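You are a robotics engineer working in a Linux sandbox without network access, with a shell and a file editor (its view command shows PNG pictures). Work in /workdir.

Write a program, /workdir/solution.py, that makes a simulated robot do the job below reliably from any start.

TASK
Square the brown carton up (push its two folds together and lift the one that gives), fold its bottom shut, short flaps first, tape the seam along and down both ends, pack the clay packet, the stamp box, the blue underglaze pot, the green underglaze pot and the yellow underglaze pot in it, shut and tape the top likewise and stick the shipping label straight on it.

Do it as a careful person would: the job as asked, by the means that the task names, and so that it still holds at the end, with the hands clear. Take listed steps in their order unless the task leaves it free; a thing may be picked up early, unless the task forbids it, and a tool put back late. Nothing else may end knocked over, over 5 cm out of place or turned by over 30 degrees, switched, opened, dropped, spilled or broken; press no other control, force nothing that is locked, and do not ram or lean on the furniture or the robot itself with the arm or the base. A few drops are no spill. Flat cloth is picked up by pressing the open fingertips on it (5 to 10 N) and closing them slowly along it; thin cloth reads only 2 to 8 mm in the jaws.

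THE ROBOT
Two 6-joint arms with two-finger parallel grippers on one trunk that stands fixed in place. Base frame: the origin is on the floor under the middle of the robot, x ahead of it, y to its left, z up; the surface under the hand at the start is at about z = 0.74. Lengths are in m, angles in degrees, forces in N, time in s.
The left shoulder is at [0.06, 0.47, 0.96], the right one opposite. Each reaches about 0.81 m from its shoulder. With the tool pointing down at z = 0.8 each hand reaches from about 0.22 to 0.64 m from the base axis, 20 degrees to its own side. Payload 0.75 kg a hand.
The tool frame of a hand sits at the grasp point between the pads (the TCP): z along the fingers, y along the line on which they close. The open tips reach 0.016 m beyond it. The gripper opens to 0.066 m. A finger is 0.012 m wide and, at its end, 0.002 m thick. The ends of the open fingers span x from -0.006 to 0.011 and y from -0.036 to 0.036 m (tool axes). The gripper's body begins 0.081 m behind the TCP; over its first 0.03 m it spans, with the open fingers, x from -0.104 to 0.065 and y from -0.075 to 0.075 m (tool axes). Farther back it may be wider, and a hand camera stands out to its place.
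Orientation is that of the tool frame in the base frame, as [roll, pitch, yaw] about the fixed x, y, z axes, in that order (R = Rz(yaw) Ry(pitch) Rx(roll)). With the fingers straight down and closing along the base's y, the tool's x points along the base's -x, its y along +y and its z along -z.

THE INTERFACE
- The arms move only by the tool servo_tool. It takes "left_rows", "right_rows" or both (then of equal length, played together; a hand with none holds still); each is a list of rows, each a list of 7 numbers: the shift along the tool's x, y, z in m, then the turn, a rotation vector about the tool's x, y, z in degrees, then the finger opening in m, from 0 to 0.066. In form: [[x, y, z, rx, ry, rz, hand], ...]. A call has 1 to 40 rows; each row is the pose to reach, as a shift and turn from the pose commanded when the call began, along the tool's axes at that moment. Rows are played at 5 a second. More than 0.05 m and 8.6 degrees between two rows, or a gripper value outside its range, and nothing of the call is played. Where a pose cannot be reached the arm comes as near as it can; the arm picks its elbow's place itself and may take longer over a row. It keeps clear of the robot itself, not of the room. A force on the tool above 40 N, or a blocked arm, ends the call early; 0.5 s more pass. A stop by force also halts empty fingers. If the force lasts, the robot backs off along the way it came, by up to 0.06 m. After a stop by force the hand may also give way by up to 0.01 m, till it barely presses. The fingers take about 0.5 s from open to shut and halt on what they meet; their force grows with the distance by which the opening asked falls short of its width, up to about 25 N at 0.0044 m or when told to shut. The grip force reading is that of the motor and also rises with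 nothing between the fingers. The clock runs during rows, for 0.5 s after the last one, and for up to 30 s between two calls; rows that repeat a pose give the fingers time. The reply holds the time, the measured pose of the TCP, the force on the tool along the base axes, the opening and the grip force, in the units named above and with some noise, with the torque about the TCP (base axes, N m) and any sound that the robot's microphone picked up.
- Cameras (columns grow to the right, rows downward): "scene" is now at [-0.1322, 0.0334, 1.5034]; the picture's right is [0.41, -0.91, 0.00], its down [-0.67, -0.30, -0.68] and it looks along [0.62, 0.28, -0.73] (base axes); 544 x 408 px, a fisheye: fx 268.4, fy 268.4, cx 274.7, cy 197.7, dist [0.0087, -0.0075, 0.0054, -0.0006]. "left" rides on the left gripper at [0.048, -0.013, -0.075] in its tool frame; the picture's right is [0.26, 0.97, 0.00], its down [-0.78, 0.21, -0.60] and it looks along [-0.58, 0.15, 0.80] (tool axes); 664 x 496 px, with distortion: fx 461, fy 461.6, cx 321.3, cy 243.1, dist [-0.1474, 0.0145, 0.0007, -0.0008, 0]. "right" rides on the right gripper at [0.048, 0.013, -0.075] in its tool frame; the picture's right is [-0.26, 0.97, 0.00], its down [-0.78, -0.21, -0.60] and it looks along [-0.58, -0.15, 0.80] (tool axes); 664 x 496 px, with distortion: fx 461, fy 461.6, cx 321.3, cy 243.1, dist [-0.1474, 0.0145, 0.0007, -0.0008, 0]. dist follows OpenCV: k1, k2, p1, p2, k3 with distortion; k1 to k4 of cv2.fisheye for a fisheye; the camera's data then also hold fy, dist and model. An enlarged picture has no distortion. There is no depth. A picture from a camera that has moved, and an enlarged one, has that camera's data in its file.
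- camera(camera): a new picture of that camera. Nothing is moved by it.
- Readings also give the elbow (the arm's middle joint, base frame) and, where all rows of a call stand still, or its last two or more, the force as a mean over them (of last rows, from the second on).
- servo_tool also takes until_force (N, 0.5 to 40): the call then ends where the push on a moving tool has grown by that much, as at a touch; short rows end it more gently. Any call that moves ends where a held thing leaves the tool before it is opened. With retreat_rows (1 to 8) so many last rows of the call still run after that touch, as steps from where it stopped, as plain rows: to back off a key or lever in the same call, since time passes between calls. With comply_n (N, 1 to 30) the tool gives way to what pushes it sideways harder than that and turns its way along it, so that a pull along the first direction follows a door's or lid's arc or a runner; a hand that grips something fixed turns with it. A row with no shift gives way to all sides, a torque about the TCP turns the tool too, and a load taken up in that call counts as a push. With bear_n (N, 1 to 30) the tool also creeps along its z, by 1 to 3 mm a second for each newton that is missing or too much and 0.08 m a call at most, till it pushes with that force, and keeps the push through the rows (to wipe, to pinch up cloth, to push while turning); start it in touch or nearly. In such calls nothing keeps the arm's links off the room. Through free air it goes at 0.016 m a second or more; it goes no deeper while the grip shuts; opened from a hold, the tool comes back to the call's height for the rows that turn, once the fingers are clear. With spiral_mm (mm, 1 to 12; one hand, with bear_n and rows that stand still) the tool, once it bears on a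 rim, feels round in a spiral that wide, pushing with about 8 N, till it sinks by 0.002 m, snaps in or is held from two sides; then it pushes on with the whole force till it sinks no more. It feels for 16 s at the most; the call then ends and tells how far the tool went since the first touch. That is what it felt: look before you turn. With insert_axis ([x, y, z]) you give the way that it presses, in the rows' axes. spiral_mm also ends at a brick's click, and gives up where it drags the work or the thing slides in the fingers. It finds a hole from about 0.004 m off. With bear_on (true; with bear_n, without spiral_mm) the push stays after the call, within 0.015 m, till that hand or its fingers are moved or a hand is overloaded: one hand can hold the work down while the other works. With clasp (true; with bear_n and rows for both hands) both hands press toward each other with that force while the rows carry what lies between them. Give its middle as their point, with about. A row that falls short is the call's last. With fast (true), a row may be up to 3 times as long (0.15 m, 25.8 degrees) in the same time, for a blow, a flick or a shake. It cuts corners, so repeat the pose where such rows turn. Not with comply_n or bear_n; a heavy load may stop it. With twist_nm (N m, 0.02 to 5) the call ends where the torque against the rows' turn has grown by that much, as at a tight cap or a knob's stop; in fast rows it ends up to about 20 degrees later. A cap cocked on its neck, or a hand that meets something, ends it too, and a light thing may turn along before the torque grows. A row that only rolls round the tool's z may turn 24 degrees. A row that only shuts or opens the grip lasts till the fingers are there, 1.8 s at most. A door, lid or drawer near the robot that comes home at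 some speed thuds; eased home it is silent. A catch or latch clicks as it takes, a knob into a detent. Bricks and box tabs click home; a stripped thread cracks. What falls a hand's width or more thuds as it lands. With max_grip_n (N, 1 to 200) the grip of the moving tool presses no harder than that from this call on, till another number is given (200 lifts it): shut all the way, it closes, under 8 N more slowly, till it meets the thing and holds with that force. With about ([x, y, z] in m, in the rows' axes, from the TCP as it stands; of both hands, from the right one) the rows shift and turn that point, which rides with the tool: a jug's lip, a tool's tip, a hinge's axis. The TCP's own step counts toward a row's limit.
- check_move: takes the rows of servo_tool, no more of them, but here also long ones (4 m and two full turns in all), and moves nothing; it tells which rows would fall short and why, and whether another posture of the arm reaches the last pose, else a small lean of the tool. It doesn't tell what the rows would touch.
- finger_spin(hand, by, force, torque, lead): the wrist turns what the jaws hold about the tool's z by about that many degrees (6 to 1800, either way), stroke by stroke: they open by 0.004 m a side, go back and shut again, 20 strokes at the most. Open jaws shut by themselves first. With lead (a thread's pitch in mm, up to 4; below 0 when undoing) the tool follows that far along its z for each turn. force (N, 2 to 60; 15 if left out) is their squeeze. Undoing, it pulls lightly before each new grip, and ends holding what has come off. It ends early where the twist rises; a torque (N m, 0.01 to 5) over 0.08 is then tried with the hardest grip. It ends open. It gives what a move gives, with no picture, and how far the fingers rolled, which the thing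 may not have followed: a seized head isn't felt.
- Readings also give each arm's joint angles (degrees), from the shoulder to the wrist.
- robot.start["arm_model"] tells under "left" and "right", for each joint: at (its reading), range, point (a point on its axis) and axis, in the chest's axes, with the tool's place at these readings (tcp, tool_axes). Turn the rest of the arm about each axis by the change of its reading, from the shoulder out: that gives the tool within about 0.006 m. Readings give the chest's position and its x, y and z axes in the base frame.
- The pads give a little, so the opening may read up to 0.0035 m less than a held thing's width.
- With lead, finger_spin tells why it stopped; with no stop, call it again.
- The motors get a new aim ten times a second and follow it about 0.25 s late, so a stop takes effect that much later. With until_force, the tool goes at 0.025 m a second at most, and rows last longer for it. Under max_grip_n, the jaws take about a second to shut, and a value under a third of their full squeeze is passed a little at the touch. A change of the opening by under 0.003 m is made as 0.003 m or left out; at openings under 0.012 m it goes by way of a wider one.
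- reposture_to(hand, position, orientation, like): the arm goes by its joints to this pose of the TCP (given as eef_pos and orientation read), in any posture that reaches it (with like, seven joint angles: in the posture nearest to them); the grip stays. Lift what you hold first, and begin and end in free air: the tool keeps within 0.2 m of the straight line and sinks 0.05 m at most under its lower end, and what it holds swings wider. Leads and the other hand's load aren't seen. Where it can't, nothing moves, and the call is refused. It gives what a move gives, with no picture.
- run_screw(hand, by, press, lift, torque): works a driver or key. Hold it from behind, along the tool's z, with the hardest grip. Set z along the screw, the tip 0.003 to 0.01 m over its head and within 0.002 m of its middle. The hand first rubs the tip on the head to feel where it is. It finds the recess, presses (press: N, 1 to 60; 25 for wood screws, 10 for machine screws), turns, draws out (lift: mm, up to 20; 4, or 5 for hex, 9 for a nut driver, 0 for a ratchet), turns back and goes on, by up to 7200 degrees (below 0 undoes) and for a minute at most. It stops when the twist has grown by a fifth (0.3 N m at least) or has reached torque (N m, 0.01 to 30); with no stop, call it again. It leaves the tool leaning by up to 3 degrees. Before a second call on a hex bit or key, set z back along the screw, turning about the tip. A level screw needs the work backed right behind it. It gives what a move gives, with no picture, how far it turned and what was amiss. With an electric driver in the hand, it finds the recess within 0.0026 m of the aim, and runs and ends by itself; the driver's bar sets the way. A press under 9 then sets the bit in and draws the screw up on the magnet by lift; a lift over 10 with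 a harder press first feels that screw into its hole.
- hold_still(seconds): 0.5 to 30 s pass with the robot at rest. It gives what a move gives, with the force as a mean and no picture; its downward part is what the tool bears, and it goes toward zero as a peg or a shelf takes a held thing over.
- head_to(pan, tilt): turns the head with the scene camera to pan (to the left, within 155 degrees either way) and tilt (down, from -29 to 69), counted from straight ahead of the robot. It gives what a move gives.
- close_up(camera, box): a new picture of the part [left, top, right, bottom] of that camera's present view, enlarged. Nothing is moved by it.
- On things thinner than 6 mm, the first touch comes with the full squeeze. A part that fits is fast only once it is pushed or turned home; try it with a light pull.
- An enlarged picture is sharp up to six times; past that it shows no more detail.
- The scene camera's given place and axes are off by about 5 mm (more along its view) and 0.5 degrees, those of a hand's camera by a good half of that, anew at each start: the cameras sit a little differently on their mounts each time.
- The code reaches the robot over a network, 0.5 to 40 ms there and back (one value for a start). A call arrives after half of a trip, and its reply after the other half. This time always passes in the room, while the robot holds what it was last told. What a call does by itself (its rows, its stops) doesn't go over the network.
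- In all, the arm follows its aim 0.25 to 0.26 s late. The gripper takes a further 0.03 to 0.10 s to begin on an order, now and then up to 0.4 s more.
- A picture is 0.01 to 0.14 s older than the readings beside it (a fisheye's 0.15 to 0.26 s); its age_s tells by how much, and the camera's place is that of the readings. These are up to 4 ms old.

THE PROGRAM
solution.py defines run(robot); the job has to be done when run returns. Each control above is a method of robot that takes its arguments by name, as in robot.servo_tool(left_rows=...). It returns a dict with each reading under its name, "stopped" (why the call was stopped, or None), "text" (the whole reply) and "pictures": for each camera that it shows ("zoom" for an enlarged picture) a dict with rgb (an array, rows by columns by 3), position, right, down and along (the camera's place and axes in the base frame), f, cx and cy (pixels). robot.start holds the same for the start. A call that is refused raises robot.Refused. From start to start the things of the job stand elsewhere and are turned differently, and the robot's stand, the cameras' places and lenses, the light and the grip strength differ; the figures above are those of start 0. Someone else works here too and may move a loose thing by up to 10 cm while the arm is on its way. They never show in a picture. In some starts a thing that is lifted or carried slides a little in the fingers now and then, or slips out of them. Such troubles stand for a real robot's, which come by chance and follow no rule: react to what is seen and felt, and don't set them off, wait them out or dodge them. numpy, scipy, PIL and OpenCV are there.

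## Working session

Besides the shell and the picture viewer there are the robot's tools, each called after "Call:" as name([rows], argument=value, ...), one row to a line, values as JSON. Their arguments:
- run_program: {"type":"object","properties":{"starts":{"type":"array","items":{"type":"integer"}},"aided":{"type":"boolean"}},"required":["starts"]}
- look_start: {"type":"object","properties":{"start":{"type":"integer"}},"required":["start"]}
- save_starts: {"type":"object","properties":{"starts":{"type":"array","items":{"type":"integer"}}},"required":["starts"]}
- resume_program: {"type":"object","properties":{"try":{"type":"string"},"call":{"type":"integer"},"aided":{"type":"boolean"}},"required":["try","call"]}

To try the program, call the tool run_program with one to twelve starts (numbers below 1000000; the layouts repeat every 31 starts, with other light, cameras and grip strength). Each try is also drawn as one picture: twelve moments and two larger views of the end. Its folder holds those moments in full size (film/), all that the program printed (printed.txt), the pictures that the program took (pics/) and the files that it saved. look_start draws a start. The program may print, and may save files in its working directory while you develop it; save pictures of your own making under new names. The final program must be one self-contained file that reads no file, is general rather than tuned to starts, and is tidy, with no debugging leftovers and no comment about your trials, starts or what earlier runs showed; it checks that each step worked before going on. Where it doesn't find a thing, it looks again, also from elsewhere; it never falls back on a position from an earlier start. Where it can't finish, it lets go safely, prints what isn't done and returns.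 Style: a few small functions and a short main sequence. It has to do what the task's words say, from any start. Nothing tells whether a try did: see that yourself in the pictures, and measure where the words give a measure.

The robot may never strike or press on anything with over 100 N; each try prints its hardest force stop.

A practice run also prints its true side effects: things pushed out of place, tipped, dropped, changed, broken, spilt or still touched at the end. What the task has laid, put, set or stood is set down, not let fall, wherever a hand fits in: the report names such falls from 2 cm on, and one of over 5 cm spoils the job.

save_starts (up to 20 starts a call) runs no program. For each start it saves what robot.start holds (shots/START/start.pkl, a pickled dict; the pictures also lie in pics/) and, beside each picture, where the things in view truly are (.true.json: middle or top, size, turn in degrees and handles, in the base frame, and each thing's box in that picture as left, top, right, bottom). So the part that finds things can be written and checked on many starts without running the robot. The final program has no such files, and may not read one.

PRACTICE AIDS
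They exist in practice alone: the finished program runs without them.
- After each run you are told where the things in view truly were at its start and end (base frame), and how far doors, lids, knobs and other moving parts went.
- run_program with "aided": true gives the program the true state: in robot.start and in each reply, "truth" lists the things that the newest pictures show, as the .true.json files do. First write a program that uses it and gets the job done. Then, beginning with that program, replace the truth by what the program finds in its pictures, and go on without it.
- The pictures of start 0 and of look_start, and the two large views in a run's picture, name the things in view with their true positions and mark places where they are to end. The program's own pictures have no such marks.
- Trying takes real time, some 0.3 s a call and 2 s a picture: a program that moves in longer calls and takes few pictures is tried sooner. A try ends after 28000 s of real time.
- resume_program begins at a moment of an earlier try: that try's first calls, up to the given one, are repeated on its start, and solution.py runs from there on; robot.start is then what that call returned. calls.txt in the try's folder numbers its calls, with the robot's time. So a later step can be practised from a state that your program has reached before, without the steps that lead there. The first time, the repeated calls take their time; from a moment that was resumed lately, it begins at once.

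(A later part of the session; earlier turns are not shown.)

```bash
cd /workdir && cat dev/p1_sight.py
```

```text
# ---------------------------------------------------------------- fitting shapes to pictures

# Points on a thing's edges, the edges' directions, the two faces that meet there, and points on its faces.
Shape = namedtuple('Shape', 'points tangents faces body')
# Where a thing stands, how it is turned, and how well its shape fits there (0 to 1).
Place = namedtuple('Place', 'p yaw score', defaults=(1,))


def line(a, b, count, face=Z, other=None):
    points = a + (b - a) * (np.arange(count)[:, None] + 0.5) / count
    return Shape(points, np.tile(unit(b - a), (count, 1)), np.tile([face, face if other is None else other], (count, 1, 1)), np.zeros((0, 3)))


def joined(*shapes):
    return Shape(*map(np.concatenate, zip(*shapes)))


def outline(corners, count):
    """A level polygon, seen from above."""
    shape = joined(*(line(a, b, count) for a, b in zip(corners, np.roll(corners, -1, axis=0))))
    middle = np.mean(corners, axis=0)
    return shape._replace(body=np.concatenate([middle + (shape.points[::2] - middle) * k for k in (0.5, 0.85)]))


def oblong(length, width, z, centre=ZERO):
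    return np.array([centre + (length * i / 2, width * j / 2, z) for i, j in ((1, 1), (-1, 1), (-1, -1), (1, -1))])


def disc(radius, centre):
    return outline(np.array([centre + heading(a) * radius for a in range(0, 360, 12)]), 1)


def walls(length, width, height, count):
    """The feet and the upright edges of a box on the table."""
    feet, out = oblong(length, width, TABLE), (Y, -X, -Y, X)
    shape = joined(*(line(feet[i], feet[(i + 1) % 4], count, out[i]) for i in range(4)),
                   *(line(feet[i], feet[i] + Z * height, count, out[i], out[i - 1]) for i in range(4)))
    return shape._replace(body=shape.points[:4 * count] * (0.8, 0.8, 1) + Z * height * 0.4)


def cuboid(length, width, height, count=6):
    return joined(outline(oblong(length, width, TABLE + height), count), walls(length, width, height, count // 2))


def hue_mask(picture, hues, saturations, values=(0.15, 2)):
    h, s, v = cv2.split(cv2.cvtColor(smooth(picture), cv2.COLOR_RGB2HSV))
    return (abs(wrap(h - np.mean(hues))) <= np.ptp(hues) / 2) & (s >= saturations[0]) & (s <= saturations[1]) & (v > values[0]) & (v < values[1])


def smooth(picture):
    return cv2.GaussianBlur(picture['rgb'].astype(np.float32) / 255, (0, 0), 0.8)


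def coloured(picture, colour):
    """The mask of one of the COLOURS. The green of the pot is told from the table's by how much purer it is."""
    mask = hue_mask(picture, *COLOURS[colour])
    if colour == 'green':
        purity = np.log(smooth(picture)[..., 1] + 0.05) - np.log(smooth(picture)[..., 0] + 0.05)
        table = coloured(picture, 'table')
        mask &= purity > 0.13 + (np.median(purity[table]) if table.mean() > 0.18 else 0.1)
    return mask


COLOURS = {'table': ((58, 175), (0.07, 0.45)), 'card': ((26, 44), (0.33, 0.75)), 'taped card': ((15, 46), (0.3, 1), (0.03, 2)),
           'orange': ((16, 38), (0.55, 1), (0.3, 2)),
           'red': ((-12, 13), (0.5, 1)), 'yellow': ((45, 66), (0.33, 1), (0.35, 2)), 'green': ((105, 170), (0.22, 1)),
           'blue': ((205, 250), (0.3, 1), (0.25, 2)), 'white': ((0, 360), (0, 0.09), (0.58, 2)), 'pale': ((0, 360), (0, 0.22), (0.6, 2))}


def sampled(picture, image, points):
    """The image's values at these points of space; zero outside it."""
    pixels = project(picture, points).astype(np.float32).reshape(-1, points.shape[-2], 2)
    parts = [cv2.remap(image, part, None, cv2.INTER_LINEAR) for part in np.array_split(pixels, len(pixels) // 30000 + 1)]
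    return np.concatenate(parts).reshape(points.shape[:-1] + image.shape[2:])


def placed(vectors, yaws):
    c, s = (f(yaws).reshape((-1,) + (1,) * (vectors.ndim - 1)) for f in (cos, sin))
    x, y, z = np.moveaxis(vectors, -1, 0)
    return np.stack([c * x - s * y, s * x + c * y, z + 0 * c], axis=-1)


def contrast(picture, image, points, tangents, gap):
    """How much the two sides of each edge differ (0 to 1); what is hidden or out of view counts as undecided."""
    across = np.cross(tangents, points - picture['position'])
    across *= gap / np.linalg.norm(across, axis=-1, keepdims=True)
    a, b = (sampled(picture, image, points + side) for side in (across, -across))
    step = np.linalg.norm(a - b, axis=-1)
    return np.where(np.minimum(a[..., 0], b[..., 0]) <= 0, 0.35, step / (step + 12))


def features(picture, colour, hide_robot=True):
    """Lightness (below zero on the robot), two axes of colour and the mask of the colour looked for."""
    mask = cv2.GaussianBlur(coloured(picture, colour).astype(np.float32), (0, 0), 0.8)
    lab = cv2.cvtColor(smooth(picture), cv2.COLOR_RGB2Lab)
    robot = ((lab[..., 0] < 36) & (np.linalg.norm(lab[..., 1:], axis=-1) < 4.5) & hide_robot & (colour != 'white')).astype(np.uint8)
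    robot = cv2.morphologyEx(robot, cv2.MORPH_OPEN, np.ones((4, 4)))
    if picture['position'][2] > 1.4:
        cv2.fillPoly(robot, [project(picture, outline(PLATE * (0.5, 1, 1) + X * PLATE[0, 0] / 2, 12).points).astype(np.int32)], 1)
    lab[cv2.dilate(robot, np.ones((5, 5))) > 0, 0] = -1000
    return np.dstack([lab * np.float32([0.6, 1, 1]), mask * 15])


def rate(picture, image, shape, poses, gap):
    shift = (poses * (1, 1, 0))[:, None]
    points, tangents, faces, body = (placed(part, poses[:, 2]) for part in shape)
    seen = np.einsum('knfi,kni->knf', faces, picture['position'] - points - shift).max(axis=-1) > 0
    edges = np.sum(contrast(picture, image, points + shift, tangents, gap) * seen, axis=1) / seen.sum(axis=1)
    return 0.75 * edges + 0.25 * sampled(picture, image, body + shift)[..., 3].mean(axis=1) / 15


def fit(picture, shape, colour, guesses, span, turn):
    """The Place at which the shape fits best, within span and turn of one of the guesses."""
    image, radius = features(picture, colour), np.linalg.norm(shape.points[:, :2], axis=1).max()
    gap = np.clip(radius / 12, 0.003, 0.008)
    step = vec(gap, gap, np.degrees(gap / radius) * (turn > 0)) * 1.3

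    def around(poses, counts):
        grid = np.stack(np.meshgrid(*(np.arange(-n, n + 1) for n in counts)), axis=-1).reshape(-1, 3)
        return (poses[:, None] + grid * step).reshape(-1, 3)

    poses = around(np.array([(*g.p[:2], g.yaw) for g in guesses]), np.round(vec(span, span, turn) / np.maximum(step, 1e-9)))
    pixel = norm(guesses[0].p - picture['position']) / picture['f']
    for keep in (30, 12, 5, 2, 1):
        scores = np.concatenate([rate(picture, image, shape, part, max(gap, 1.2 * pixel)) for part in np.array_split(poses, len(poses) // 1500 + 1)])
        best = poses[np.argsort(-scores)[:keep]]
        step, gap = step / 2, max(gap / 2, 0.001)
        poses = np.unique(around(best, (1, 1, int(turn > 0))).round(6), axis=0)
    return Place(level(best[0], TABLE), best[0, 2], scores.max())


def blobs(picture, colour, z, least, most=1):
    """Places on the level z of the patches of that colour and size (m2), the largest first."""
    _, _, stats, middles = cv2.connectedComponentsWithStats(coloured(picture, colour).astype(np.uint8))
    points = on_level(picture, middles, z)
    areas = stats[:, cv2.CC_STAT_AREA] * np.sum((points - picture['position']) ** 2, axis=1) / picture['f'] ** 2
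    return [Place(points[i], 0) for i in np.argsort(-areas) if i and least < areas[i] < most]


# ---------------------------------------------------------------- the head's camera

# The robot's own base plate, on which the camera's place and colour cast are checked.
PLATE = oblong(0.4184, 1.2008, 0.8364, vec(-0.03, 0, 0))


def calibration(picture):
    """The shift, the turn and the colour gains that make the plate in the picture look as it is."""
    points, tangents, _, _ = joined(*(line(PLATE[i], PLATE[(i + 1) % 4], n) for i, n in enumerate((25, 40, 25, 60))))
    image = cv2.cvtColor(smooth(picture), cv2.COLOR_RGB2Lab)
    out, offsets, arms = np.cross(tangents, Z), np.linspace(-0.025, 0.025, 101), points - picture['position']
    profiles = np.mean([sampled(picture, image, (points + tangents * along)[:, None] + out[:, None] * offsets[:, None])
                        for along in np.linspace(-0.012, 0.012, 9)], axis=0)
    profiles = cv2.GaussianBlur(profiles, (9, 1), 2)
    steps = np.linalg.norm(profiles[:, 4:] - profiles[:, :-4], axis=-1)
    peaks = (steps[:, 1:-1] > 1.3) & (steps[:, 1:-1] >= steps[:, 2:]) & (steps[:, 1:-1] >= steps[:, :-2])
    misses = offsets[3:-3][peaks.argmax(axis=1)]
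    normals = np.cross(tangents, arms)
    normals /= np.sum(normals * out, axis=1, keepdims=True)
    rows = np.hstack([normals * 0.005, np.cross(arms, normals) * np.radians(0.5)])
    good = (profiles[..., 0].min(axis=1) > 0) & peaks.any(axis=1)
    error = least_squares(lambda e: np.r_[(rows @ e + misses)[good] / 0.001, e * 0.7], np.zeros(6), loss='cauchy').x
    grey = np.median(sampled(picture, smooth(picture), outline(oblong(0.14, 0.5, 0.833, X * 0.1), 12).body[None])[0], axis=0)
    return error[:3] * 0.005, turned(error[3:] * 0.5), np.float32(grey.mean() / grey)


def balanced(picture, gains):
    glare = np.clip((picture['rgb'].astype(np.float32) - 215) / 40, 0, 1)
    return dict(picture, rgb=np.minimum(picture['rgb'] * (gains + (np.maximum(gains, 1) - gains) * glare), 255))


def corrected(picture, shift, turn, gains):
    return repositioned(balanced(picture, gains), picture['position'] + shift, turn)


# ---------------------------------------------------------------- finding the things

LENGTH, WIDTH, HEIGHT, FLAP, BOARD = 0.22, 0.15, 0.104, 0.075, 0.0035
BOTTOM_UP, TOP_UP = TABLE + 0.187, TABLE + 0.111

# The lying carton: the middle of its lowest wall, the way from its left fold to its right one, and how far it is open.
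Tube = namedtuple('Tube', 'p yaw angle')
# The upright carton: the middle of its upper rim, and the ways of its long walls (to the left) and of its short walls (ahead).
# The flaps' angles count inward from upright: the far one, the right one, the near one and the left one.
Box = namedtuple('Box', 'top t s flaps', defaults=(np.zeros(4),))


def box_at(top, degrees, skew=0):
    return Box(top, heading(degrees), heading(degrees - 90 + skew))


FLAT = outline(oblong(0.376, 0.259, TABLE + 0.009), 14)
LABEL_LEVEL = TABLE + 0.075
LABEL = outline(oblong(0.114, 0.076, LABEL_LEVEL), 10)
# The gun's axes: x from where its handle is gripped to its nose, z up as it lies on its side.
HANDLE, HUB, ROLLER = vec(-0.047, 0, 0), vec(0.077, 0.026, 0), vec(0.183, -0.033, 0)
GUN = joined(disc(0.054, Z * 0.793)._replace(body=np.zeros((0, 3))), disc(0.0375, Z * 0.796), outline(oblong(0.13, 0.021, 0.784, HANDLE - HUB), 10))
HELD_GUN = joined(*(disc(radius, centre + Z * z)._replace(body=np.zeros((0, 3))) for radius, centre, z in ((0.054, HUB, 0.024), (0.012, ROLLER, 0.025))),
                  disc(0.0375, HUB + Z * 0.027), line(ROLLER + vec(0.012, 0, -0.024), ROLLER + vec(0.012, 0, 0.024), 12))

# The width is what the jaws take, at the height grasp.
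Kind = namedtuple('Kind', 'width length height grasp weight colour shape')
Good = namedtuple('Good', 'p yaw score kind')


def packet(width, length, height, weight, colour):
    return Kind(width, length, height, 0.031, weight, colour, cuboid(width, length, height))


def standing_pot(colour):
    return Kind(0.042, 0.042, 0.046, 0.038, 0.8, colour, disc(0.021, Z * (TABLE + 0.046)))


def lying_pot(colour):
    """Its sides at the height of its axis, and the rims of its ends."""
    ends = [Z * (TABLE + 0.021) + Y * y for y in (-0.023, 0.023)]
    rim = [(X * cos(a) + Z * sin(a)) * 0.021 for a in range(0, 361, 30)]
    shape = joined(*(line(ends[0] + rim[k], ends[1] + rim[k], 8) for k in (0, 6)),
                   *(line(end + a, end + b, 1, unit(a + b), Y * np.sign(end[1])) for end in ends for a, b in zip(rim, rim[1:])))
    return Kind(0.042, 0.046, 0.042, 0.03, 0.8, colour, shape._replace(body=np.array([end * (1, 0.88, 1) + point for end in ends for point in rim[1:6]])))


GOODS = {'stamp box': [packet(0.05, 0.075, 0.032, 0.6, 'orange')], 'clay packet': [packet(0.052, 0.085, 0.038, 3, 'pale')],
         **{colour + ' pot': [standing_pot(colour), lying_pot(colour)] for colour in ('yellow', 'blue', 'green')}}


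def from_above(picture, colour, xs, ys):
    """The mask of a colour on a grid of the table's level."""
    return sampled(picture, coloured(picture, colour).astype(np.float32), np.stack(np.broadcast_arrays(xs[:, None], ys, TABLE), axis=-1)) > 0.5


def find_table(picture):
    """The near edge and the left edge of the work table."""
    xs, ys = np.arange(0.2, 0.7, 0.004), np.arange(-0.5, 0.6, 0.004)
    green = from_above(picture, 'table', xs, ys)
    near = xs[np.argmax(green[:, ys < 0.22].mean(axis=1) > 0.2)]
    return near, ys[green[(xs > near) & (xs < near + 0.3)].mean(axis=0) > 0.3].max(initial=0)


def best_fit(picture, shape, colour, guesses, span, turn, least=0.45):
    place = fit(picture, shape, colour, guesses[:5], span, turn) if guesses else None
    return place if place and place.score > least else None


def find_flat(picture, near, left):
    xs, ys = np.arange(near, near + 0.42, 0.005), np.arange(-0.65, left, 0.005)
    i, j = np.nonzero(from_above(picture, 'card', xs, ys))
    guesses = [Place(vec(np.median(xs[i]), np.median(ys[j]), TABLE), -70)] if len(i) > 1000 else []
    return best_fit(picture, FLAT, 'card', guesses, 0.06, 90)


def find_label(picture):
    guesses = [g for g in blobs(picture, 'white', LABEL_LEVEL, 0.002, 0.012) if 0.4 < g.p[0] < 0.8 and -0.15 < g.p[1] < 0.4]
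    return best_fit(picture, LABEL, 'white', guesses, 0.03, 50, 0.55)


def paper(picture):
    """The picture with the label all white, print and all, and the rest dark."""
    pale = hue_mask(picture, (0, 360), (0, 0.2), (0.5, 2)) & ~hue_mask(picture, (80, 175), (0.09, 1))
    mask = (pale | coloured(picture, 'red')).astype(np.uint8)
    size = int(0.012 * picture['f'])
    mask = cv2.morphologyEx(mask, cv2.MORPH_CLOSE, cv2.getStructuringElement(cv2.MORPH_ELLIPSE, (size, size)))
    return dict(picture, rgb=np.dstack([mask * 200 + 50] * 3))


def find_held_label(picture, corner, yaw):
    """The near right corner of the label that hangs from the left hand."""
    at, droop = Z * corner[2], sloped(X, 36)
    shape = joined(line(at, at + Y * 0.03, 12), line(at, at + droop * 0.025, 6))
    shape = shape._replace(body=np.array([at + droop * a + Y * b for a, b in product((0.003, 0.012), (0.003, 0.012, 0.024))]))
    return best_fit(paper(picture), shape, 'white', [Place(corner, yaw)], 0.024, 20, 0.62)


def find_gun(picture):
    guesses = [g for g in blobs(picture, 'red', 0.796, 0.0015) if g.p[1] < -0.25]
    place = best_fit(picture, GUN, 'red', guesses, 0.015, 70)
    return place and place._replace(p=level(place.p - rot(Z, place.yaw) @ HUB, TABLE + 0.029))


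def is_round(kind):
    return kind.width == kind.length


def fit_good(picture, kinds, guesses, span, expected=None):
    """The one of these kinds that fits best; the expected one is turned much as the guess says."""
    found = []
    for kind in kinds:
        turn, least = (0, 0.55) if is_round(kind) else (10 if kind is expected else 90, 0.4)
        place = best_fit(picture, kind.shape, kind.colour, guesses, span, turn, least)
        found += [Good(*place, kind)] if place else []
    return max(found, key=lambda good: good.score, default=None)


def find_good(picture, kinds, allowed):
    """Where one of the goods is, among the points that are allowed."""
    orange, colour = kinds[0].colour == 'orange', kinds[0].colour.replace('pale', 'white')
    guesses = [g for g in blobs(picture, colour, TABLE + 0.03, 0.0002 if orange else 0.0003, 0.008) if allowed(g.p)]
    return fit_good(picture, kinds, guesses, 0.04 if orange else 0.02)


def carton_faces(foot, t, s, up, height, flaps):
    """A corner and two sides of each wall and each upper flap, for many cartons at once. A flap's angle counts inward."""
    corners = [foot + t * i * (LENGTH + BOARD) / 2 + s * j * (WIDTH + BOARD) / 2 for i, j in ((1, 1), (-1, 1), (-1, -1), (1, -1), (1, 1))]
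    faces = []
    for k, (a, b) in enumerate(zip(corners, corners[1:])):
        rise, angle = up * (height - 0.004 * (k % 2)), flaps[:, k:k + 1]
        inward = np.cross(b - a, up) / norm((b - a)[0])
        faces += [(a, b - a, rise), (a + rise + (up * np.maximum(sin(angle), 0) + inward * np.maximum(-sin(angle), 0) / 2) * BOARD, b - a, FLAP * (up * cos(angle) + inward * sin(angle)))]
    return np.array([np.broadcast_arrays(*face) for face in faces], np.float32).transpose(2, 0, 1, 3)


def standing(z, numbers):
    """The numbers are x, y, the seam's heading, the skew and the four flaps' angles."""
    box = box_at(numbers[:, :2] @ [X, Y] + Z * TABLE, numbers[:, 2:3], numbers[:, 3:4])
    return carton_faces(*box[:3], Z, z - TABLE, numbers[:, 4:])


def lying(numbers):
    """The numbers are those of a Tube."""
    yaw, angle = numbers[:, 2:3], numbers[:, 3:4]
    s, up = heading(yaw) * cos(angle) + Z * sin(angle), heading(yaw - 90)
    foot = numbers[:, :2] @ [X, Y] + Z * (TABLE + 0.006) + s * WIDTH / 2 - up * 0.131
    return carton_faces(foot, heading(yaw), s, up, BOTTOM_UP - TABLE, 0 * numbers)


def in_view(picture, faces, points):
    sides = np.concatenate([faces[:, :, 1:], np.cross(faces[:, :, 1:2], faces[:, :, 2:])], axis=2)
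    eye, seen = ((p - faces[:, :, :1]) @ np.linalg.inv(sides) for p in (np.float32(picture['position']), points[:, None]))
    share = eye[..., 2:] / (eye[..., 2:] - seen[..., 2:] + 1e-9)
    across, along, _ = np.moveaxis(abs(eye + (seen - eye) * share - 0.5), -1, 0)
    return ~np.any((share[..., 0] < 0.992) & (across < 0.51) & (along < 0.51), axis=1)


def edge_fit(picture, image, faces, gap):
    """How much better than chance the edges in view show in the picture. A hinge counts as far as its flap is bent."""
    steps = (np.arange(8) + 0.5) / 8
    marks = np.float32([(1, *pair) for step in steps for pair in ((step, 0), (step, 1), (0, step), (1, step))])
    points = (marks @ faces).reshape(len(faces), -1, 3)
    tangents = (np.tile(np.float32([Y, Y, Z, Z]), (len(steps), 1)) @ faces).reshape(points.shape)
    weights = np.tile([(1, 0, 0.5, 0.5), (1, 1, 0.5, 0.5)], (len(faces), 4, len(steps)))
    weights[:, 1::2, ::4] = np.linalg.norm(np.cross(faces[:, 1::2, 2], unit(faces[0, 0, 2])), axis=-1)[..., None] / FLAP
    weights = weights.reshape(len(faces), -1) * in_view(picture, faces, points)
    return np.mean((contrast(picture, image, points, tangents, gap) - 0.35) * weights, axis=1) * 2


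def outline_fit(picture, image, faces):
    """How much more card than other things the faces cover in the picture, as a share of the carton's size."""
    gain = cv2.resize((image[..., 3] / 7.5 - 1) * (image[..., 0] > 0), None, fx=0.25, fy=0.25, interpolation=cv2.INTER_AREA)
    corners = project(picture, np.array([(1, 0, 0), (1, 1, 0), (1, 1, 1), (1, 0, 1)]) @ faces)
    gains = []
    for quads in np.int32(corners.reshape(len(faces), -1, 4, 2) * 4 - 6):
        cover = np.zeros(gain.shape, np.uint8)
        for quad in quads:
            cv2.fillConvexPoly(cover, quad, 1, shift=4)
        gains.append(gain[cover > 0].sum())
    return np.array(gains) / (0.25 * 0.25 * picture['f'] / norm(faces[0, 0, 0] - picture['position'])) ** 2


def refined(score, guess, spread):
    """The numbers, about spread from the guess, at which score(many numbers, gap) is highest, as the gap across the edges narrows."""
    random, middle, scatter = np.random.default_rng(0), np.zeros(len(guess)), np.eye(len(guess)) * 4
    for gap in np.geomspace(0.009, 0.0018, 22):
        tries = random.multivariate_normal(middle, scatter, 240)
        best = tries[np.argsort(0.005 * np.log1p(tries ** 2).sum(axis=1) - score(guess + tries * spread, gap))[:24]]
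        scatter = 0.5 * scatter + 0.5 * (best - middle).T @ (best - middle) / len(best)
        middle = best.mean(axis=0)
    return guess + middle * spread


def fit_carton(picture, faces_of, guess, spread):
    """The numbers at which faces_of(numbers) is most like the picture, and how well its edges show there."""
    image = features(picture, 'taped card')

    def score(numbers, gap):
        faces = faces_of(numbers)
        return edge_fit(picture, image, faces, gap) + outline_fit(picture, image, faces) * gap * 50

    numbers = refined(score, guess, spread)
    return numbers, edge_fit(picture, image, faces_of(numbers[None]), 0.0018)[0]


def fit_held(picture, shape, colour, origin, axes, pivot, spread):
    """The origin and the axes of a thing in the hand, which may have slid and turned about pivot, and how well its shape fits."""
    image = features(picture, colour, False)

    def moved(numbers, points):
        return (points - pivot) @ (axes @ turned(numbers[:, 3:])).transpose(0, 2, 1) + origin + (pivot + numbers[:, None, :3]) @ axes.T

    def score(numbers, gap):
        points = moved(numbers, shape.points)
        edges = contrast(picture, image, points, moved(numbers, shape.points + shape.tangents) - points, gap * 0.7)
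        return 0.75 * edges.mean(axis=1) + 0.25 * sampled(picture, image, moved(numbers, shape.body))[..., 3].mean(axis=1) / 15

    best = refined(score, np.zeros(6), spread)[None]
    return moved(best, ZERO[None])[0, 0], axes @ turned(best[0, 3:]), score(best, 0.0018)[0]


def find_held_gun(picture, origin, axes, grip):
    """Its origin and its axes, if it hangs about as expected."""
    seen, turn, score = fit_held(picture, HELD_GUN, 'red', origin, axes, grip, vec(0.002, 0.002, 0.003, 2, 6, 1))
    log('   gun score', round(score, 2), mm(seen + turn @ ROLLER - origin - axes @ ROLLER))
    return (seen, turn) if score > 0.52 and norm(seen - origin + (turn - axes) @ ROLLER) < 0.05 else None


def patch_shift(picture, image, inner, outer):
    """The level shift at which the image is full at the inner points and empty at the outer ones, or None."""
    steps = np.arange(-0.05, 0.0505, 0.001)
    shifts = (steps[:, None, None] * X + steps[:, None] * Y).reshape(-1, 1, 3)
    full, empty = (sampled(picture, image, shifts + np.reshape(points, (-1, 3))).mean(axis=1) for points in (inner, outer))
    scores = full - empty - np.linalg.norm(shifts[:, 0], axis=1) * 2
    log('   patch score', round(scores.max(), 2))
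    return shifts[scores.argmax(), 0] if scores.max() > 0.35 else None


SPOKES = np.array([heading(a) for a in range(0, 360, 20)])


def roller_shift(picture, guess, axes):
    """How far the gun's roller is from the guess, going by its black end."""
    dark, spokes = np.clip((0.337 - smooth(picture).max(axis=-1)) * 6, 0, 1), SPOKES @ axes.T
    end = guess + np.outer(np.where(spokes @ (guess - picture['position']) > 0, 0.028, 0.024), axes @ Z)
    return patch_shift(picture, dark, [end + spokes * 0.005, end + spokes * 0.01], end + spokes * 0.015)


def hub_shift(picture, guess, axes):
    """The same, going by the hub, which is redder than the tape round it."""
    hue, saturation, _ = cv2.split(cv2.cvtColor(smooth(picture), cv2.COLOR_RGB2HSV))
    red = np.clip((29 - abs(wrap(hue))) / 9, 0, 1) * (saturation > 0.4)
    hub, spokes = guess + axes @ (HUB - ROLLER + Z * 0.027), SPOKES @ axes.T
    return patch_shift(picture, red, [hub + spokes * 0.018, hub + spokes * 0.032], hub + spokes * 0.046)


def tape_shows(picture, box):
    """Whether the seam and its line down the near wall differ in colour from the card beside them."""
    lab = cv2.cvtColor(smooth(picture), cv2.COLOR_RGB2Lab)

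    def differences(points):
        on, beside = (sampled(picture, lab, points[:, None] + np.outer(offsets, box.s)).mean(axis=1) for offsets in ((-0.012, 0, 0.012), (-0.045, 0.045)))
        return np.linalg.norm(on - beside, axis=1)

    seam = differences(box.top + np.outer(np.linspace(-0.09, 0.09, 10), box.t))
    wall = differences(box.top + box.t * (LENGTH / 2 + BOARD) - np.outer((0.012, 0.02, 0.028, 0.036), Z))
    log('   shows', ii(seam), ii(wall))
    return np.mean(seam > 6) > 0.75 and wall.min() > 8


def find_tube(picture, guess, spread):
    for least in (spread, vec(0.025, 0.025, 10, 20), vec(0.04, 0.08, 10, 25)):
        numbers, score = fit_carton(picture, lying, vec(*guess.p[:2], *guess[1:]), np.maximum(spread, least))
        if score > 0.045:
            return Tube(level(numbers, TABLE), *numbers[2:])


def find_box(picture, guess):
    """The carton as it is expected; where that fits badly, with its flaps at other angles or farther off."""
    z, best, highest = guess.top[2], None, 0.018
    for spread in (vec(0.012, 0.012, 5, 5, *[8] * 4), vec(0.012, 0.012, 5, 5, *[30] * 4), vec(0.04, 0.04, 14, 8, *[15] * 4)):
        numbers, score = fit_carton(picture, partial(standing, z), vec(*guess.top[:2], azimuth(guess.t), 0, *guess.flaps), spread)
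        log('   score', round(score, 3), ii(numbers[4:]))
        if score > highest:
            best, highest = box_at(level(numbers, z), *numbers[2:4])._replace(flaps=numbers[4:]), score + 0.003
        if highest > 0.075:
            break
    return best


# A thing on the table that hands and carton are to stay clear of; its length lies along yaw.
Block = namedtuple('Block', 'p yaw length width height')


def clearance(points, blocks):
    """The least distance of the points from the blocks; below zero inside."""
    least = 1
    for block in blocks:
        q = abs((np.reshape(points, (-1, 3)) - level(block.p, TABLE)) @ rot(Z, block.yaw)) - (block.length / 2, block.width / 2, block.height)
        least = min(least, np.min(np.linalg.norm(np.maximum(q, 0), axis=1) + np.minimum(q.max(axis=1), 0)))
    return least


class Bench:
    """What has been seen of the table and the things on it."""

    def __init__(self, bot):
        self.bot, self.goods, self.tube, self.box = bot, {}, None, None
        bot.rest(*bot.arms)
        bot.look()
        self.near, self.left = find_table(bot.scene)
        self.see_label()
        self.gun_home = self.see_gun()
        self.see_flat()

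    def see_label(self):
        self.label = self.bot.find('label', find_label, vec(self.near + 0.33, self.left - 0.18, LABEL_LEVEL), 0.22, [self.bot.left])
        return self.label

    def see_gun(self):
        self.gun = self.bot.find('tape gun', find_gun, vec(self.near + 0.23, self.left - 0.84, TABLE), 0.3, [self.bot.right])
        return self.gun

    def see_flat(self):
        self.flat = self.bot.find('carton', lambda picture: find_flat(picture, self.near, self.left),
                                  vec(self.near + 0.19, self.left - 0.5, TABLE), 0.38, self.bot.arms)
        return self.flat

    def see_tube(self, spread):
        self.bot.rest(*self.bot.arms)
        self.tube = self.bot.find('carton', lambda picture: find_tube(picture, self.tube, spread), self.tube.p + heading(self.tube.yaw) * 0.05, 0.28)
        return self.tube

    def see_box(self, long, short, free=None):
        """Look at the upright carton, whose flaps should stand at these angles; the free arms (else both) make way."""
        self.bot.rest(*(self.bot.arms if free is None else free))
        far, near = np.broadcast_to(long, 2)
        guess = self.box._replace(flaps=(far, short, near, short))
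        self.box = self.bot.find('carton', lambda picture: find_box(picture, guess), guess.top - Z * 0.05, 0.24)
        return self.box

    def see_carton(self):
        if self.box:
            self.see_box(self.box.flaps[::2], self.box.flaps[1::2].mean())
        elif self.tube:
            self.see_tube(vec(0.02, 0.02, 8, 30))

    def station(self, z):
        """Where the carton is shut and taped."""
        return box_at(vec(max(0.39, self.near + 0.09), -0.09, z), 138)

    def packing_place(self):
        x = max(0.36, self.near + 0.08)
        return box_at(vec(x, 0.06 + (x - 0.36) / 2, TOP_UP), 90)

    def seek(self, picture, name):
        last = self.goods.get(name)

        def allowed(p):
            on_table = 0.2 < p[0] < self.near + 0.43 and -0.35 < p[1] < self.left
            return (on_table or (last and norm((p - last.p)[:2]) < 0.14)) and clearance(level(p, TABLE), self.blocks(name)[1:]) > 0.005 and norm(p - level(self.feeder().p, p[2])) > 0.055
        return find_good(picture, GOODS[name] if last else GOODS[name][:1], allowed)

    def see_goods(self):
        picture = self.bot.zoom(vec(self.near + 0.2, self.left - 0.22, TABLE), 0.34)
        for name in GOODS:
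            self.goods[name] = self.seek(picture, name) or self.see_good(name)

    def see_good(self, name, free=()):
        last = self.goods.get(name)
        point, radius = (last.p, 0.2) if last else (vec(self.near + 0.2, self.left - 0.3, TABLE), 0.4)
        self.goods[name] = self.bot.find(name, lambda picture: self.seek(picture, name), point, radius, free)
        return self.goods[name]

    def feeder(self):
        return Block(self.label.p + heading(self.label.yaw) * 0.014, self.label.yaw, 0.145, 0.12, 0.078)

    def blocks(self, but=None):
        """The feeder, the part of the next table that is in use, and the goods."""
        in_use = [Block(vec(self.near + x + 0.3, self.left + y + 0.3, 0), 0, 0.6, 0.6, height) for x, y, height in ((0.13, 0.245, 0.1), (0.195, 0.16, 0.08))]
        return [self.feeder(), *in_use] + [Block(good.p, good.yaw, *good.kind[:3]) for name, good in self.goods.items() if name != but]
```

```bash
cd /workdir && ls runs/130_start29 | head; cat dev/s.py | head -40; sed -n 1,60p dev/dbg.py | cut -c1-220
```

```text
calls.txt
film
film.png
log.txt
pics
printed.txt
solution.py
state.pkl
truth.pkl
#!/usr/bin/env python3
# s.py RUN... : one compact line per start
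import sys,glob,re
for r in sys.argv[1:]:
  for d in sorted(glob.glob(f'/workdir/runs/{r}*')):
    out=[]; n={}
    for l in open(d+'/log.txt'):
        l=l.strip().replace('np.float64','')
        if l.startswith('##'): out.append('#'+':'.join(l.split()[1:]))
        elif l.startswith('!') and 'heard' not in l:
            m=re.match(r'! (\d+) (\S+) stopped in row (\d+) \((\w)\w+ \w+\): (.{0,26})',l)
            out.append('!'+(f"{m[1]} {'>'.join(m[2].split('>')[-2:])} {m[4]} {m[5]}" if m else l[2:60])+';')
        elif l.startswith('!') and re.search('thud|crack|tear|clat|bang',l): out.append('!'+re.sub(r' \S+ heard:','',l[2:])[:40]+';')
        elif l.startswith('strip'): out.append('['+re.sub(r"[\[\]' ]+",' ',l[6:]).replace('rip','r').strip()+']')
        elif l.startswith('shows'): out.append('w'+l.split()[2])
        elif l.startswith(('stuck','FAIL','off','again','BLOCK')): out.append(re.sub(r" q[-0-9,]*|[(')]",'',l)[:170]+';')
        elif re.match(r'\d+ errors',l): out.append('c'+l.split()[-3]+'/'+l.split()[-1])
        elif l.startswith('over '): out.append('o'+l.split(',')[-1].strip("')"))
        elif l.startswith('clasp'): out.append('('+l.split()[1]+')')
        elif re.match(r'\d+ box',l): out.append('b')
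        elif re.match(r'\d+ tube',l): out.append('t'+l.split()[3].split(',')[1])
        elif re.match(r'\d+ flat',l): out.append('f')
        elif l.startswith('gun ') and 'score' not in l: out.append('g')
    out=[o for o in out if not re.match(r'!\d+ set_down>gets_through . the force on the tool chan',o)]
    print(d.split('/')[-1],re.sub(r'(?<=\bb) (?=b\b)|(?<=b) (?=b\b)','',' '.join(out)), open(d+'/printed.txt').read()[-200:].strip())

# ---- DEV ONLY
import builtins, json, pickle
np.set_printoptions(precision=4, suppress=True, linewidth=200)
LOG = None
RESUME = None
CHECK = 0
def log(*a):
    global LOG
    if LOG is None: LOG = open('log.txt', 'w')
    builtins.print(*a, file=LOG, flush=True)
def where():
    import traceback; return '>'.join(f.name for f in traceback.extract_stack() if 'solution' in f.filename and f.name not in('run','main','play','move','call','where','<lambda>','<genexpr>'))
def mm(v): return ','.join(str(int(round(x * 1000))) for x in v)
def ii(v): return ','.join(str(int(round(x))) for x in v)
Arm.__str__ = lambda s: f"{s.side[0].upper()} p{mm(s.p)} e{mm(s.p-s.goal.p)} r{ii(rotvec(s.R@s.goal.R.T))} f{ii(s.force)} w{s.width*1000:.0f} q{ii(s.q)} |"
_Robot = Robot
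class Robot(_Robot):
    tag = bench = trace = None; cams = ()
    def snap(s, cam='scene'): return s.call('camera', camera=cam)['pictures'][cam]
    def __init__(s, api):
        s.n = 0; s.last = api.start; s.quiet = False; s.mem = {}; s.heard = []
        if RESUME:
            s.api = api; r0 = api.start if 'left_eef_pos' in api.start else api.hold_still(seconds=.5); st = min(pickle.loads(RESUME), key=lambda st: sum(norm(st[k]['p'] - r0[k + '_eef_pos']) for k in ('left', 'right')))
            s.left, s.right = Arm.__new__(Arm), Arm.__new__(Arm); s.arms = (s.left, s.right)
            for a, k in zip(s.arms, ('left', 'right')): a.hold(0, ZERO, ZERO); a.errors = np.zeros(12); a.__dict__.update(st[k]); a.goal = Way(*a.goal); a.goal_q = a.q + a.errors[:6]; a.__dict__.setdefault('as_read', (a.
            s.scene = dict(st['scene'], rgb=np.zeros((408, 544, 3), np.uint8)); s.correction = st.get('correction', (ZERO, np.eye(3), np.ones(3, np.float32)))
            if st.get('bench'):
                s.bench = Bench.__new__(Bench); s.bench.__dict__.update(dict(tube=None, box=None)); s.bench.__dict__.update({k: ({'tube': Tube, 'box': Box}.get(k, Place)(*v) if isinstance(v, tuple) else {n: Good(*p[:3], 
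                s.bench.__dict__.setdefault('gun_home', s.bench.gun)
        else: super().__init__(api)
        s.sf = open('state.pkl', 'wb'); s.tf = open('truth.pkl', 'wb')
    def save(s):
        st = dict(n=s.n, mem=s.mem, scene={k: v for k, v in (s.scene or {}).items() if k != 'rgb'}, correction=s.correction, bench=s.bench and {k: (tuple(v) if isinstance(v, tuple) else {n: (*p[:3], int(p.kind is not GOO
        pickle.dump(st, s.sf); s.sf.flush()
    def call(s, name, **kw):
        if name == 'servo_tool' and CHECK:
            t = s.api.check_move(**{k: v for k, v in kw.items() if k.endswith('rows')})['text']
            if 'short' in t.replace('no row falls short','') or CHECK>1: log('   ? ', s.n + 1, where(), t[:400].replace('\n',' '))
        s.save(); s.n += 1
        r = s.last = super().call(name, **kw)
        if name in ('camera', 'close_up'):
            for k, p in r['pictures'].items(): pickle.dump(dict(n=s.n, cam=k, tag=s.tag, truth=r.get('truth'), pic=dict(p, rgb=cv2.imencode('.png', p['rgb'])[1]), correction=s.correction, arms=[(a.p, a.R, a.width, a.q) f
        if name == 'servo_tool':
            extra = [l for l in r['text'].split('\n') if l and not l.startswith(('t:', 'left', 'right', 'chest', 'head', 'stops so far', 'truth'))]
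            if extra: log('   !', s.n, where(), *[e[:300] for e in extra])
        return r
    def play(s, steps, options):
        for a in steps[0]:
            q = a.goal_q
            for i, st in enumerate(steps):
                q2 = a.solve(st[a].p, st[a].R, q)
                if q2 is None: log('   ! no IK', s.n + 1, a.side, i, mm(st[a].p), 'd', round(norm(st[a].p - st[a].R @ Z * HAND - a.shoulder), 3), where()); break
                if np.abs(q2 - q).max() > 40: log('   ! jump', s.n + 1, a.side, i, ii(q), ii(q2))
                q = q2
        ok = super().play(steps, options)
        if not s.quiet or ok or s.trace: log(s.n, *steps[0])
        if s.trace: s.zoom(s.bench.box.top, s.trace); s.st(s.bench.box, '   '); [s.snap(c) for c in s.cams]
        return ok
    def truth(s):
```

```bash
cd /workdir && tail -22 runs/130_start29/log.txt | cut -c1-200; echo; grep -n -B4 -A6 "force on the tool pass" runs/130_start27/log.txt | cut -c1-250; echo;  grep -n -B4 -A6 "off L" runs/130_start0/log.txt | cut -c1-250; sed -n 60,140p dev/dbg.py | cut -c1-200
```

```text
## pack 334
   score 0.142 -66,-52,-7,-50
335 box 375,68,851 88 skew 3 err 2,2 0,1 -66,-52,-7,-50 bt=-8 ft=-71 lt=-48 rb=93 rt=-50
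   seen stamp box ('2,2,0', -2, np.float64(0.46), 0.032)
   grip 0.0488
   in L p390,26,800 e0,-1,-1 r0,0,0 f1,-1,1 w49 q53,51,59,1,71,55 |
   down L p391,24,782 e1,-2,3 r0,0,0 f-2,3,5 w49 q53,53,59,1,68,55 |
   score 0.13 -68,-50,-8,-49
351 box 381,65,851 88 skew 3 err 3,2 0,0 -68,-50,-8,-49 bb=90 bt=-9 ft=-71 lt=-48 rb=90 rt=-49
   seen clay packet ('1,2,0', -1, np.float64(0.61), 0.038)
   grip 0.0518
   in L p399,118,794 e0,2,-7 r1,1,0 f5,-6,-6 w52 q46,40,82,1,60,46 |
   down L p403,116,785 e4,0,6 r0,0,0 f0,0,6 w52 q46,40,83,1,56,46 |
   score 0.12 -65,-50,-7,-50
366 box 382,66,851 89 skew 2 err 4,2 1,0 -65,-50,-7,-50 bt=-9 ft=-71 lt=-48 rb=90 rt=-50
   seen yellow pot None
   seen yellow pot None
   seen yellow pot None
   seen yellow pot None
   seen yellow pot None
   seen yellow pot None
FAILURE the yellow pot cannot be picked up [('main', 2286), ('persist', 2125), ('pack_all', 1991), ('pack', 1972), ('pick', 1890)]

152-   down L p389,24,783 e2,-2,4 r0,0,0 f-3,3,5 w49 q54,53,60,-2,70,53 |
153-   score 0.108 -63,-51,-9,-51
154-333 box 375,67,851 89 skew 3 err 5,2 1,1 -63,-51,-9,-51 bb=90 bt=-8 ft=-73 lt=-49 rb=90 rt=-50
155-   seen clay packet ('26,-27,0', 7, np.float64(0.47), 0.038)
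156:   ! 339 persist>pack_all>pack>pick>lift>gets_through stopped in row 4 (left hand): the force on the tool passed its limit at 59 N (the readings are from after the stop); the commanded pose is now the measured one
157-339 L p372,422,794 e0,0,0 r0,0,0 f-5,2,19 w65 q9,15,129,-1,37,15 |
158-   off L p372,422,794 e0,0,0 r0,0,0 f-5,2,19 w65 q9,15,129,-1,37,15 |
159-   seen clay packet ('6,0,0', -1, np.float64(0.72), 0.038)
160-   grip 0.0518
161-   in L p394,119,795 e2,1,-6 r0,0,0 f5,-5,-6 w52 q47,39,84,-2,60,46 |
162-   down L p396,118,784 e4,0,5 r0,0,0 f-1,2,6 w52 q47,40,84,-2,58,45 |

14-   seen yellow pot ('-3,0,0', 0, np.float64(0.76), 0.046)
15-   grip 0.0391
16-   down L p276,450,776 e1,0,0 r0,0,0 f1,1,2 w39 q6,7,149,-1,23,4 |
17-   seen stamp box ('-19,22,0', 0, np.float64(0.41), 0.032)
18:   off L p581,155,796 e7,-3,25 r-1,-2,0 f-9,6,14 w66 q28,53,59,12,52,-71 |
19-   seen stamp box ('-3,0,0', 0, np.float64(0.82), 0.032)
20-   grip 0.0497
21-   ! 110 persist>clear_the_table>shift>set_down>gets_through stopped in row 3 (left hand): the force on the tool changed by as much as was asked; the commanded pose now lies on the row's line, as far along as the tool got
22-110 L p353,450,773 e0,0,0 r0,0,0 f0,-1,2 w49 q4,17,133,0,30,2 |
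23-   down L p353,450,773 e0,0,0 r0,0,0 f0,-1,2 w49 q4,17,133,0,30,2 |
24-## open 112
    def truth(s):
        t = s.last.get('truth') or []
        return {x['name']: x for x in t}
    def angles(s):
        T = s.truth()
        log('   T', ' '.join(sorted(''.join(w[0] for w in k.split()[2:4]) + '=' + str(round(t['now'])) for k, t in T.items() if 'now' in t)), *[(mm(t.get('centre', t.get('top'))), t.get('yaw'), t.get(
    def st(s, box, k=''):
        T = s.truth(); B = lambda p: mm([(np.array(p) - box.top) @ a for a in (box.t, box.s, Z)])
        log(k, *[n[0] + ':' + B(T['brown carton ' + n + ' wall']['centre']) for n in ('left', 'right') if 'brown carton ' + n + ' wall' in T], *[a.side[0].upper() + B(a.tip()) + ' e' + mm(a.p - a.goal
            ' '.join(sorted(''.join(w[0] for w in k.split()[2:4]) + '=' + str(round(t['now'])) for k, t in T.items() if 'now' in t and 'back wall' not in k and 'right wall' not in k)))
    def gun(s):
        t = s.truth().get('red tape gun'); log('   G', t and {k: v for k, v in t.items() if k in ('centre', 'yaw', 'tilt', 'handles', 'foot_top_z')})
    def parts(s, word='carton'):
        for k, t in s.truth().items():
            if word in k: log('   P', k, *[t[x] for x in ('centre', 'top', 'size', 'yaw', 'tilt', 'now', 'foot_top_z') if x in t])
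def rep(b,box,k=''):
    R=b.right; g=b.truth().get('red tape gun'); T=b.truth()
    ang=' '.join(sorted(''.join(w[0] for w in n.split()[2:4])+'='+str(round(t['now'])) for n,t in T.items() if 'now' in t and 'back wall' not in n and 'right wall' not in n))
    B=lambda p:mm([(np.array(p)-box.top)@a for a in(box.t,box.s,Z)])
    if not g: return log(k,'no gun',ang)
    h=np.array(g['handles'][0]); d=unit(np.array(g['centre'])-h); G0=R.R@GUN_GRIP.R.T; gz=unit(np.cross(d,G0[:,1])); gx=cos(11)*d-sin(11)*np.cross(gz,d); gy=np.cross(gz,gx)
    e=d@R.R; log(k,'pv',round(54-np.degrees(np.arctan2(e[0],e[2]))),round(np.degrees(np.arcsin(e[1]))+11),'true',B(h+gx*.235+gy*ROLLER[1]),'be',round(np.degrees(np.arctan2(-gx[2],-gx@box.t))),'ln',rou
def loadpic(f):
    p = json.load(open(f[:-4] + '.json')); p['rgb'] = cv2.imread(f)[..., ::-1].copy()
    for k in ('position', 'right', 'down', 'along'): p[k] = np.array(p[k])
    return p
def run(api):
    b = Robot(api)
    try: main(b)
    except Failure as e:
        import traceback; log('FAILURE', e, [(f.name, f.lineno) for f in traceback.extract_tb(e.__traceback__)][1:])
    finally: b.save()
def true_goods(b):
    b.snap(); out={}
    for k,t in b.truth().items():
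        n=k.replace(' underglaze','')
        if n in GOODS: out[n]=Place(np.array(t['centre']),t['yaw'] if 'pot' not in n else 90)
    return out
def true_box(b,z=None,near=110):
    b.snap(); T=b.truth(); C=lambda n:T.get('brown carton'+n) and np.array(T['brown carton'+n]['centre'])
    f,k,l,r=C(''),C(' back wall'),C(' left wall'),C(' right wall')
    if f is not None and k is not None: c=(f+k)/2; az=azimuth(f-k)+90
    elif l is not None and r is not None: c=(l+r)/2; az=azimuth(l-r)
    else: log('   no walls',[n for n in T if 'carton' in n]); return Box(*b.mem['box'])
    box=box_at(level(c,z or c[2]+.052),near+wrap(az-near,180)); b.mem['box']=tuple(box); log('   box',mm(box.top),round(azimuth(box.t),1),'c',mm(c),*([round(azimuth(l-r)%180,1)] if l is not None and r
def true_roller(b,box):
    b.snap(); R=b.right; g=b.truth().get('red tape gun')
    h=np.array(g['handles'][0]); d=unit(np.array(g['centre'])-h); G0=R.R@GUN_GRIP.R.T; gz=unit(np.cross(d,G0[:,1])); gx=cos(11)*d-sin(11)*np.cross(gz,d); gy=np.cross(gz,gx)
    return (h+gx*.235+gy*ROLLER[1]-box.top)@np.column_stack([box.t,box.s,Z])

def _tube(b):
    T=b.truth(); t=T.get('brown carton'); a=[(x['now'] if 'back' not in k else 180-x['now']) for k,x in T.items() if k.endswith('wall') and 'now' in x]
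    return t and a and Tube(level(t['centre'],TABLE),t['yaw'],a[0])
def _box(T,guess):
    C=lambda n:T.get('brown carton'+n) and np.array(T['brown carton'+n]['centre']); y=(T.get('brown carton') or T.get('brown carton inside') or {}).get('yaw')
    a=[(x['now'] if 'back' not in k else 180-x['now']) for k,x in T.items() if k.endswith('wall') and 'now' in x]
    if y is None or not a: return None
    up=1 if guess.top[2]>.9 else -1; u=heading(y); n=heading(y+90*up); v=heading(y+a[0]*up)
    cs=[c+d for c,d in((C(''),v*.075+n*.00175),(C(' back wall'),-v*.075-n*.00175),(C(' left wall'),u*.1117),(C(' right wall'),-u*.1117)) if c is not None]
    A=lambda v,near:v*np.sign(v@near)
    return Box(level(np.mean(cs,axis=0),guess.top[2]),A(u,guess.t),A(v,guess.s))
def see_tube(s,*a,f=Bench.see_tube):
    b=s.bot; b.tag=('tube',tuple(s.tube))
    try: x=f(s,*a)
    finally: b.tag=None
    t=_tube(b); log(b.n,'tube',mm(x.p),ii(x[1:]),*(['err',mm((x.p-t.p)[:2]),ii([x.yaw-t.yaw,x.angle-t.angle])] if t else [])); return x
def see_box(s,long,short,*a,f=Bench.see_box,**k):
    b=s.bot; L=np.broadcast_to(long,2); b.tag=('box',tuple(s.box._replace(flaps=(L[0],short,L[1],short))))
    try: x=f(s,long,short,*a,**k)
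    finally: b.tag=None
    t=_box(b.truth(),x); log(b.n,'box',mm(x.top),round(azimuth(x.t)),'skew',round(skew(x)),*(['err',mm((x.top-t.top)[:2]),ii([azimuth(x.t)-azimuth(t.t),skew(x)-skew(t)])] if t else []),ii(x.flaps),fla
def flapstr(b): return ' '.join(sorted(''.join(w[0] for w in k.split()[2:4])+'='+str(round(t['now'])) for k,t in b.truth().items() if 'now' in t and 'wall' not in k and abs(t['now'])>2))
Bench.see_tube=see_tube; Bench.see_box=see_box
def far_view(b,box):
    R=b.right; w=R.touch(box.top-box.t*.21+Z*.02,frame(sloped(box.t,80),x=-box.t),OPEN,ZERO)
    b.swing({R:R.touch(w.p+Z*.09,w.R,OPEN,ZERO)}); b.fly({R:w}); b.snap('right'); b.rest(*b.arms); b.zoom(box.top-Z*.04,.17)
def lab(b):
    t=b.truth().get('shipping label'); L=b.left
    log('   L',t and (mm(t['centre']),t['yaw'],t.get('tilt'),t.get('foot_top_z'),'tool',mm((np.array(t['centre'])-L.tip())@L.R)),'tip',mm(L.tip()),'e',mm(L.p-L.goal.p),'w',round(L.width*1e4))
```

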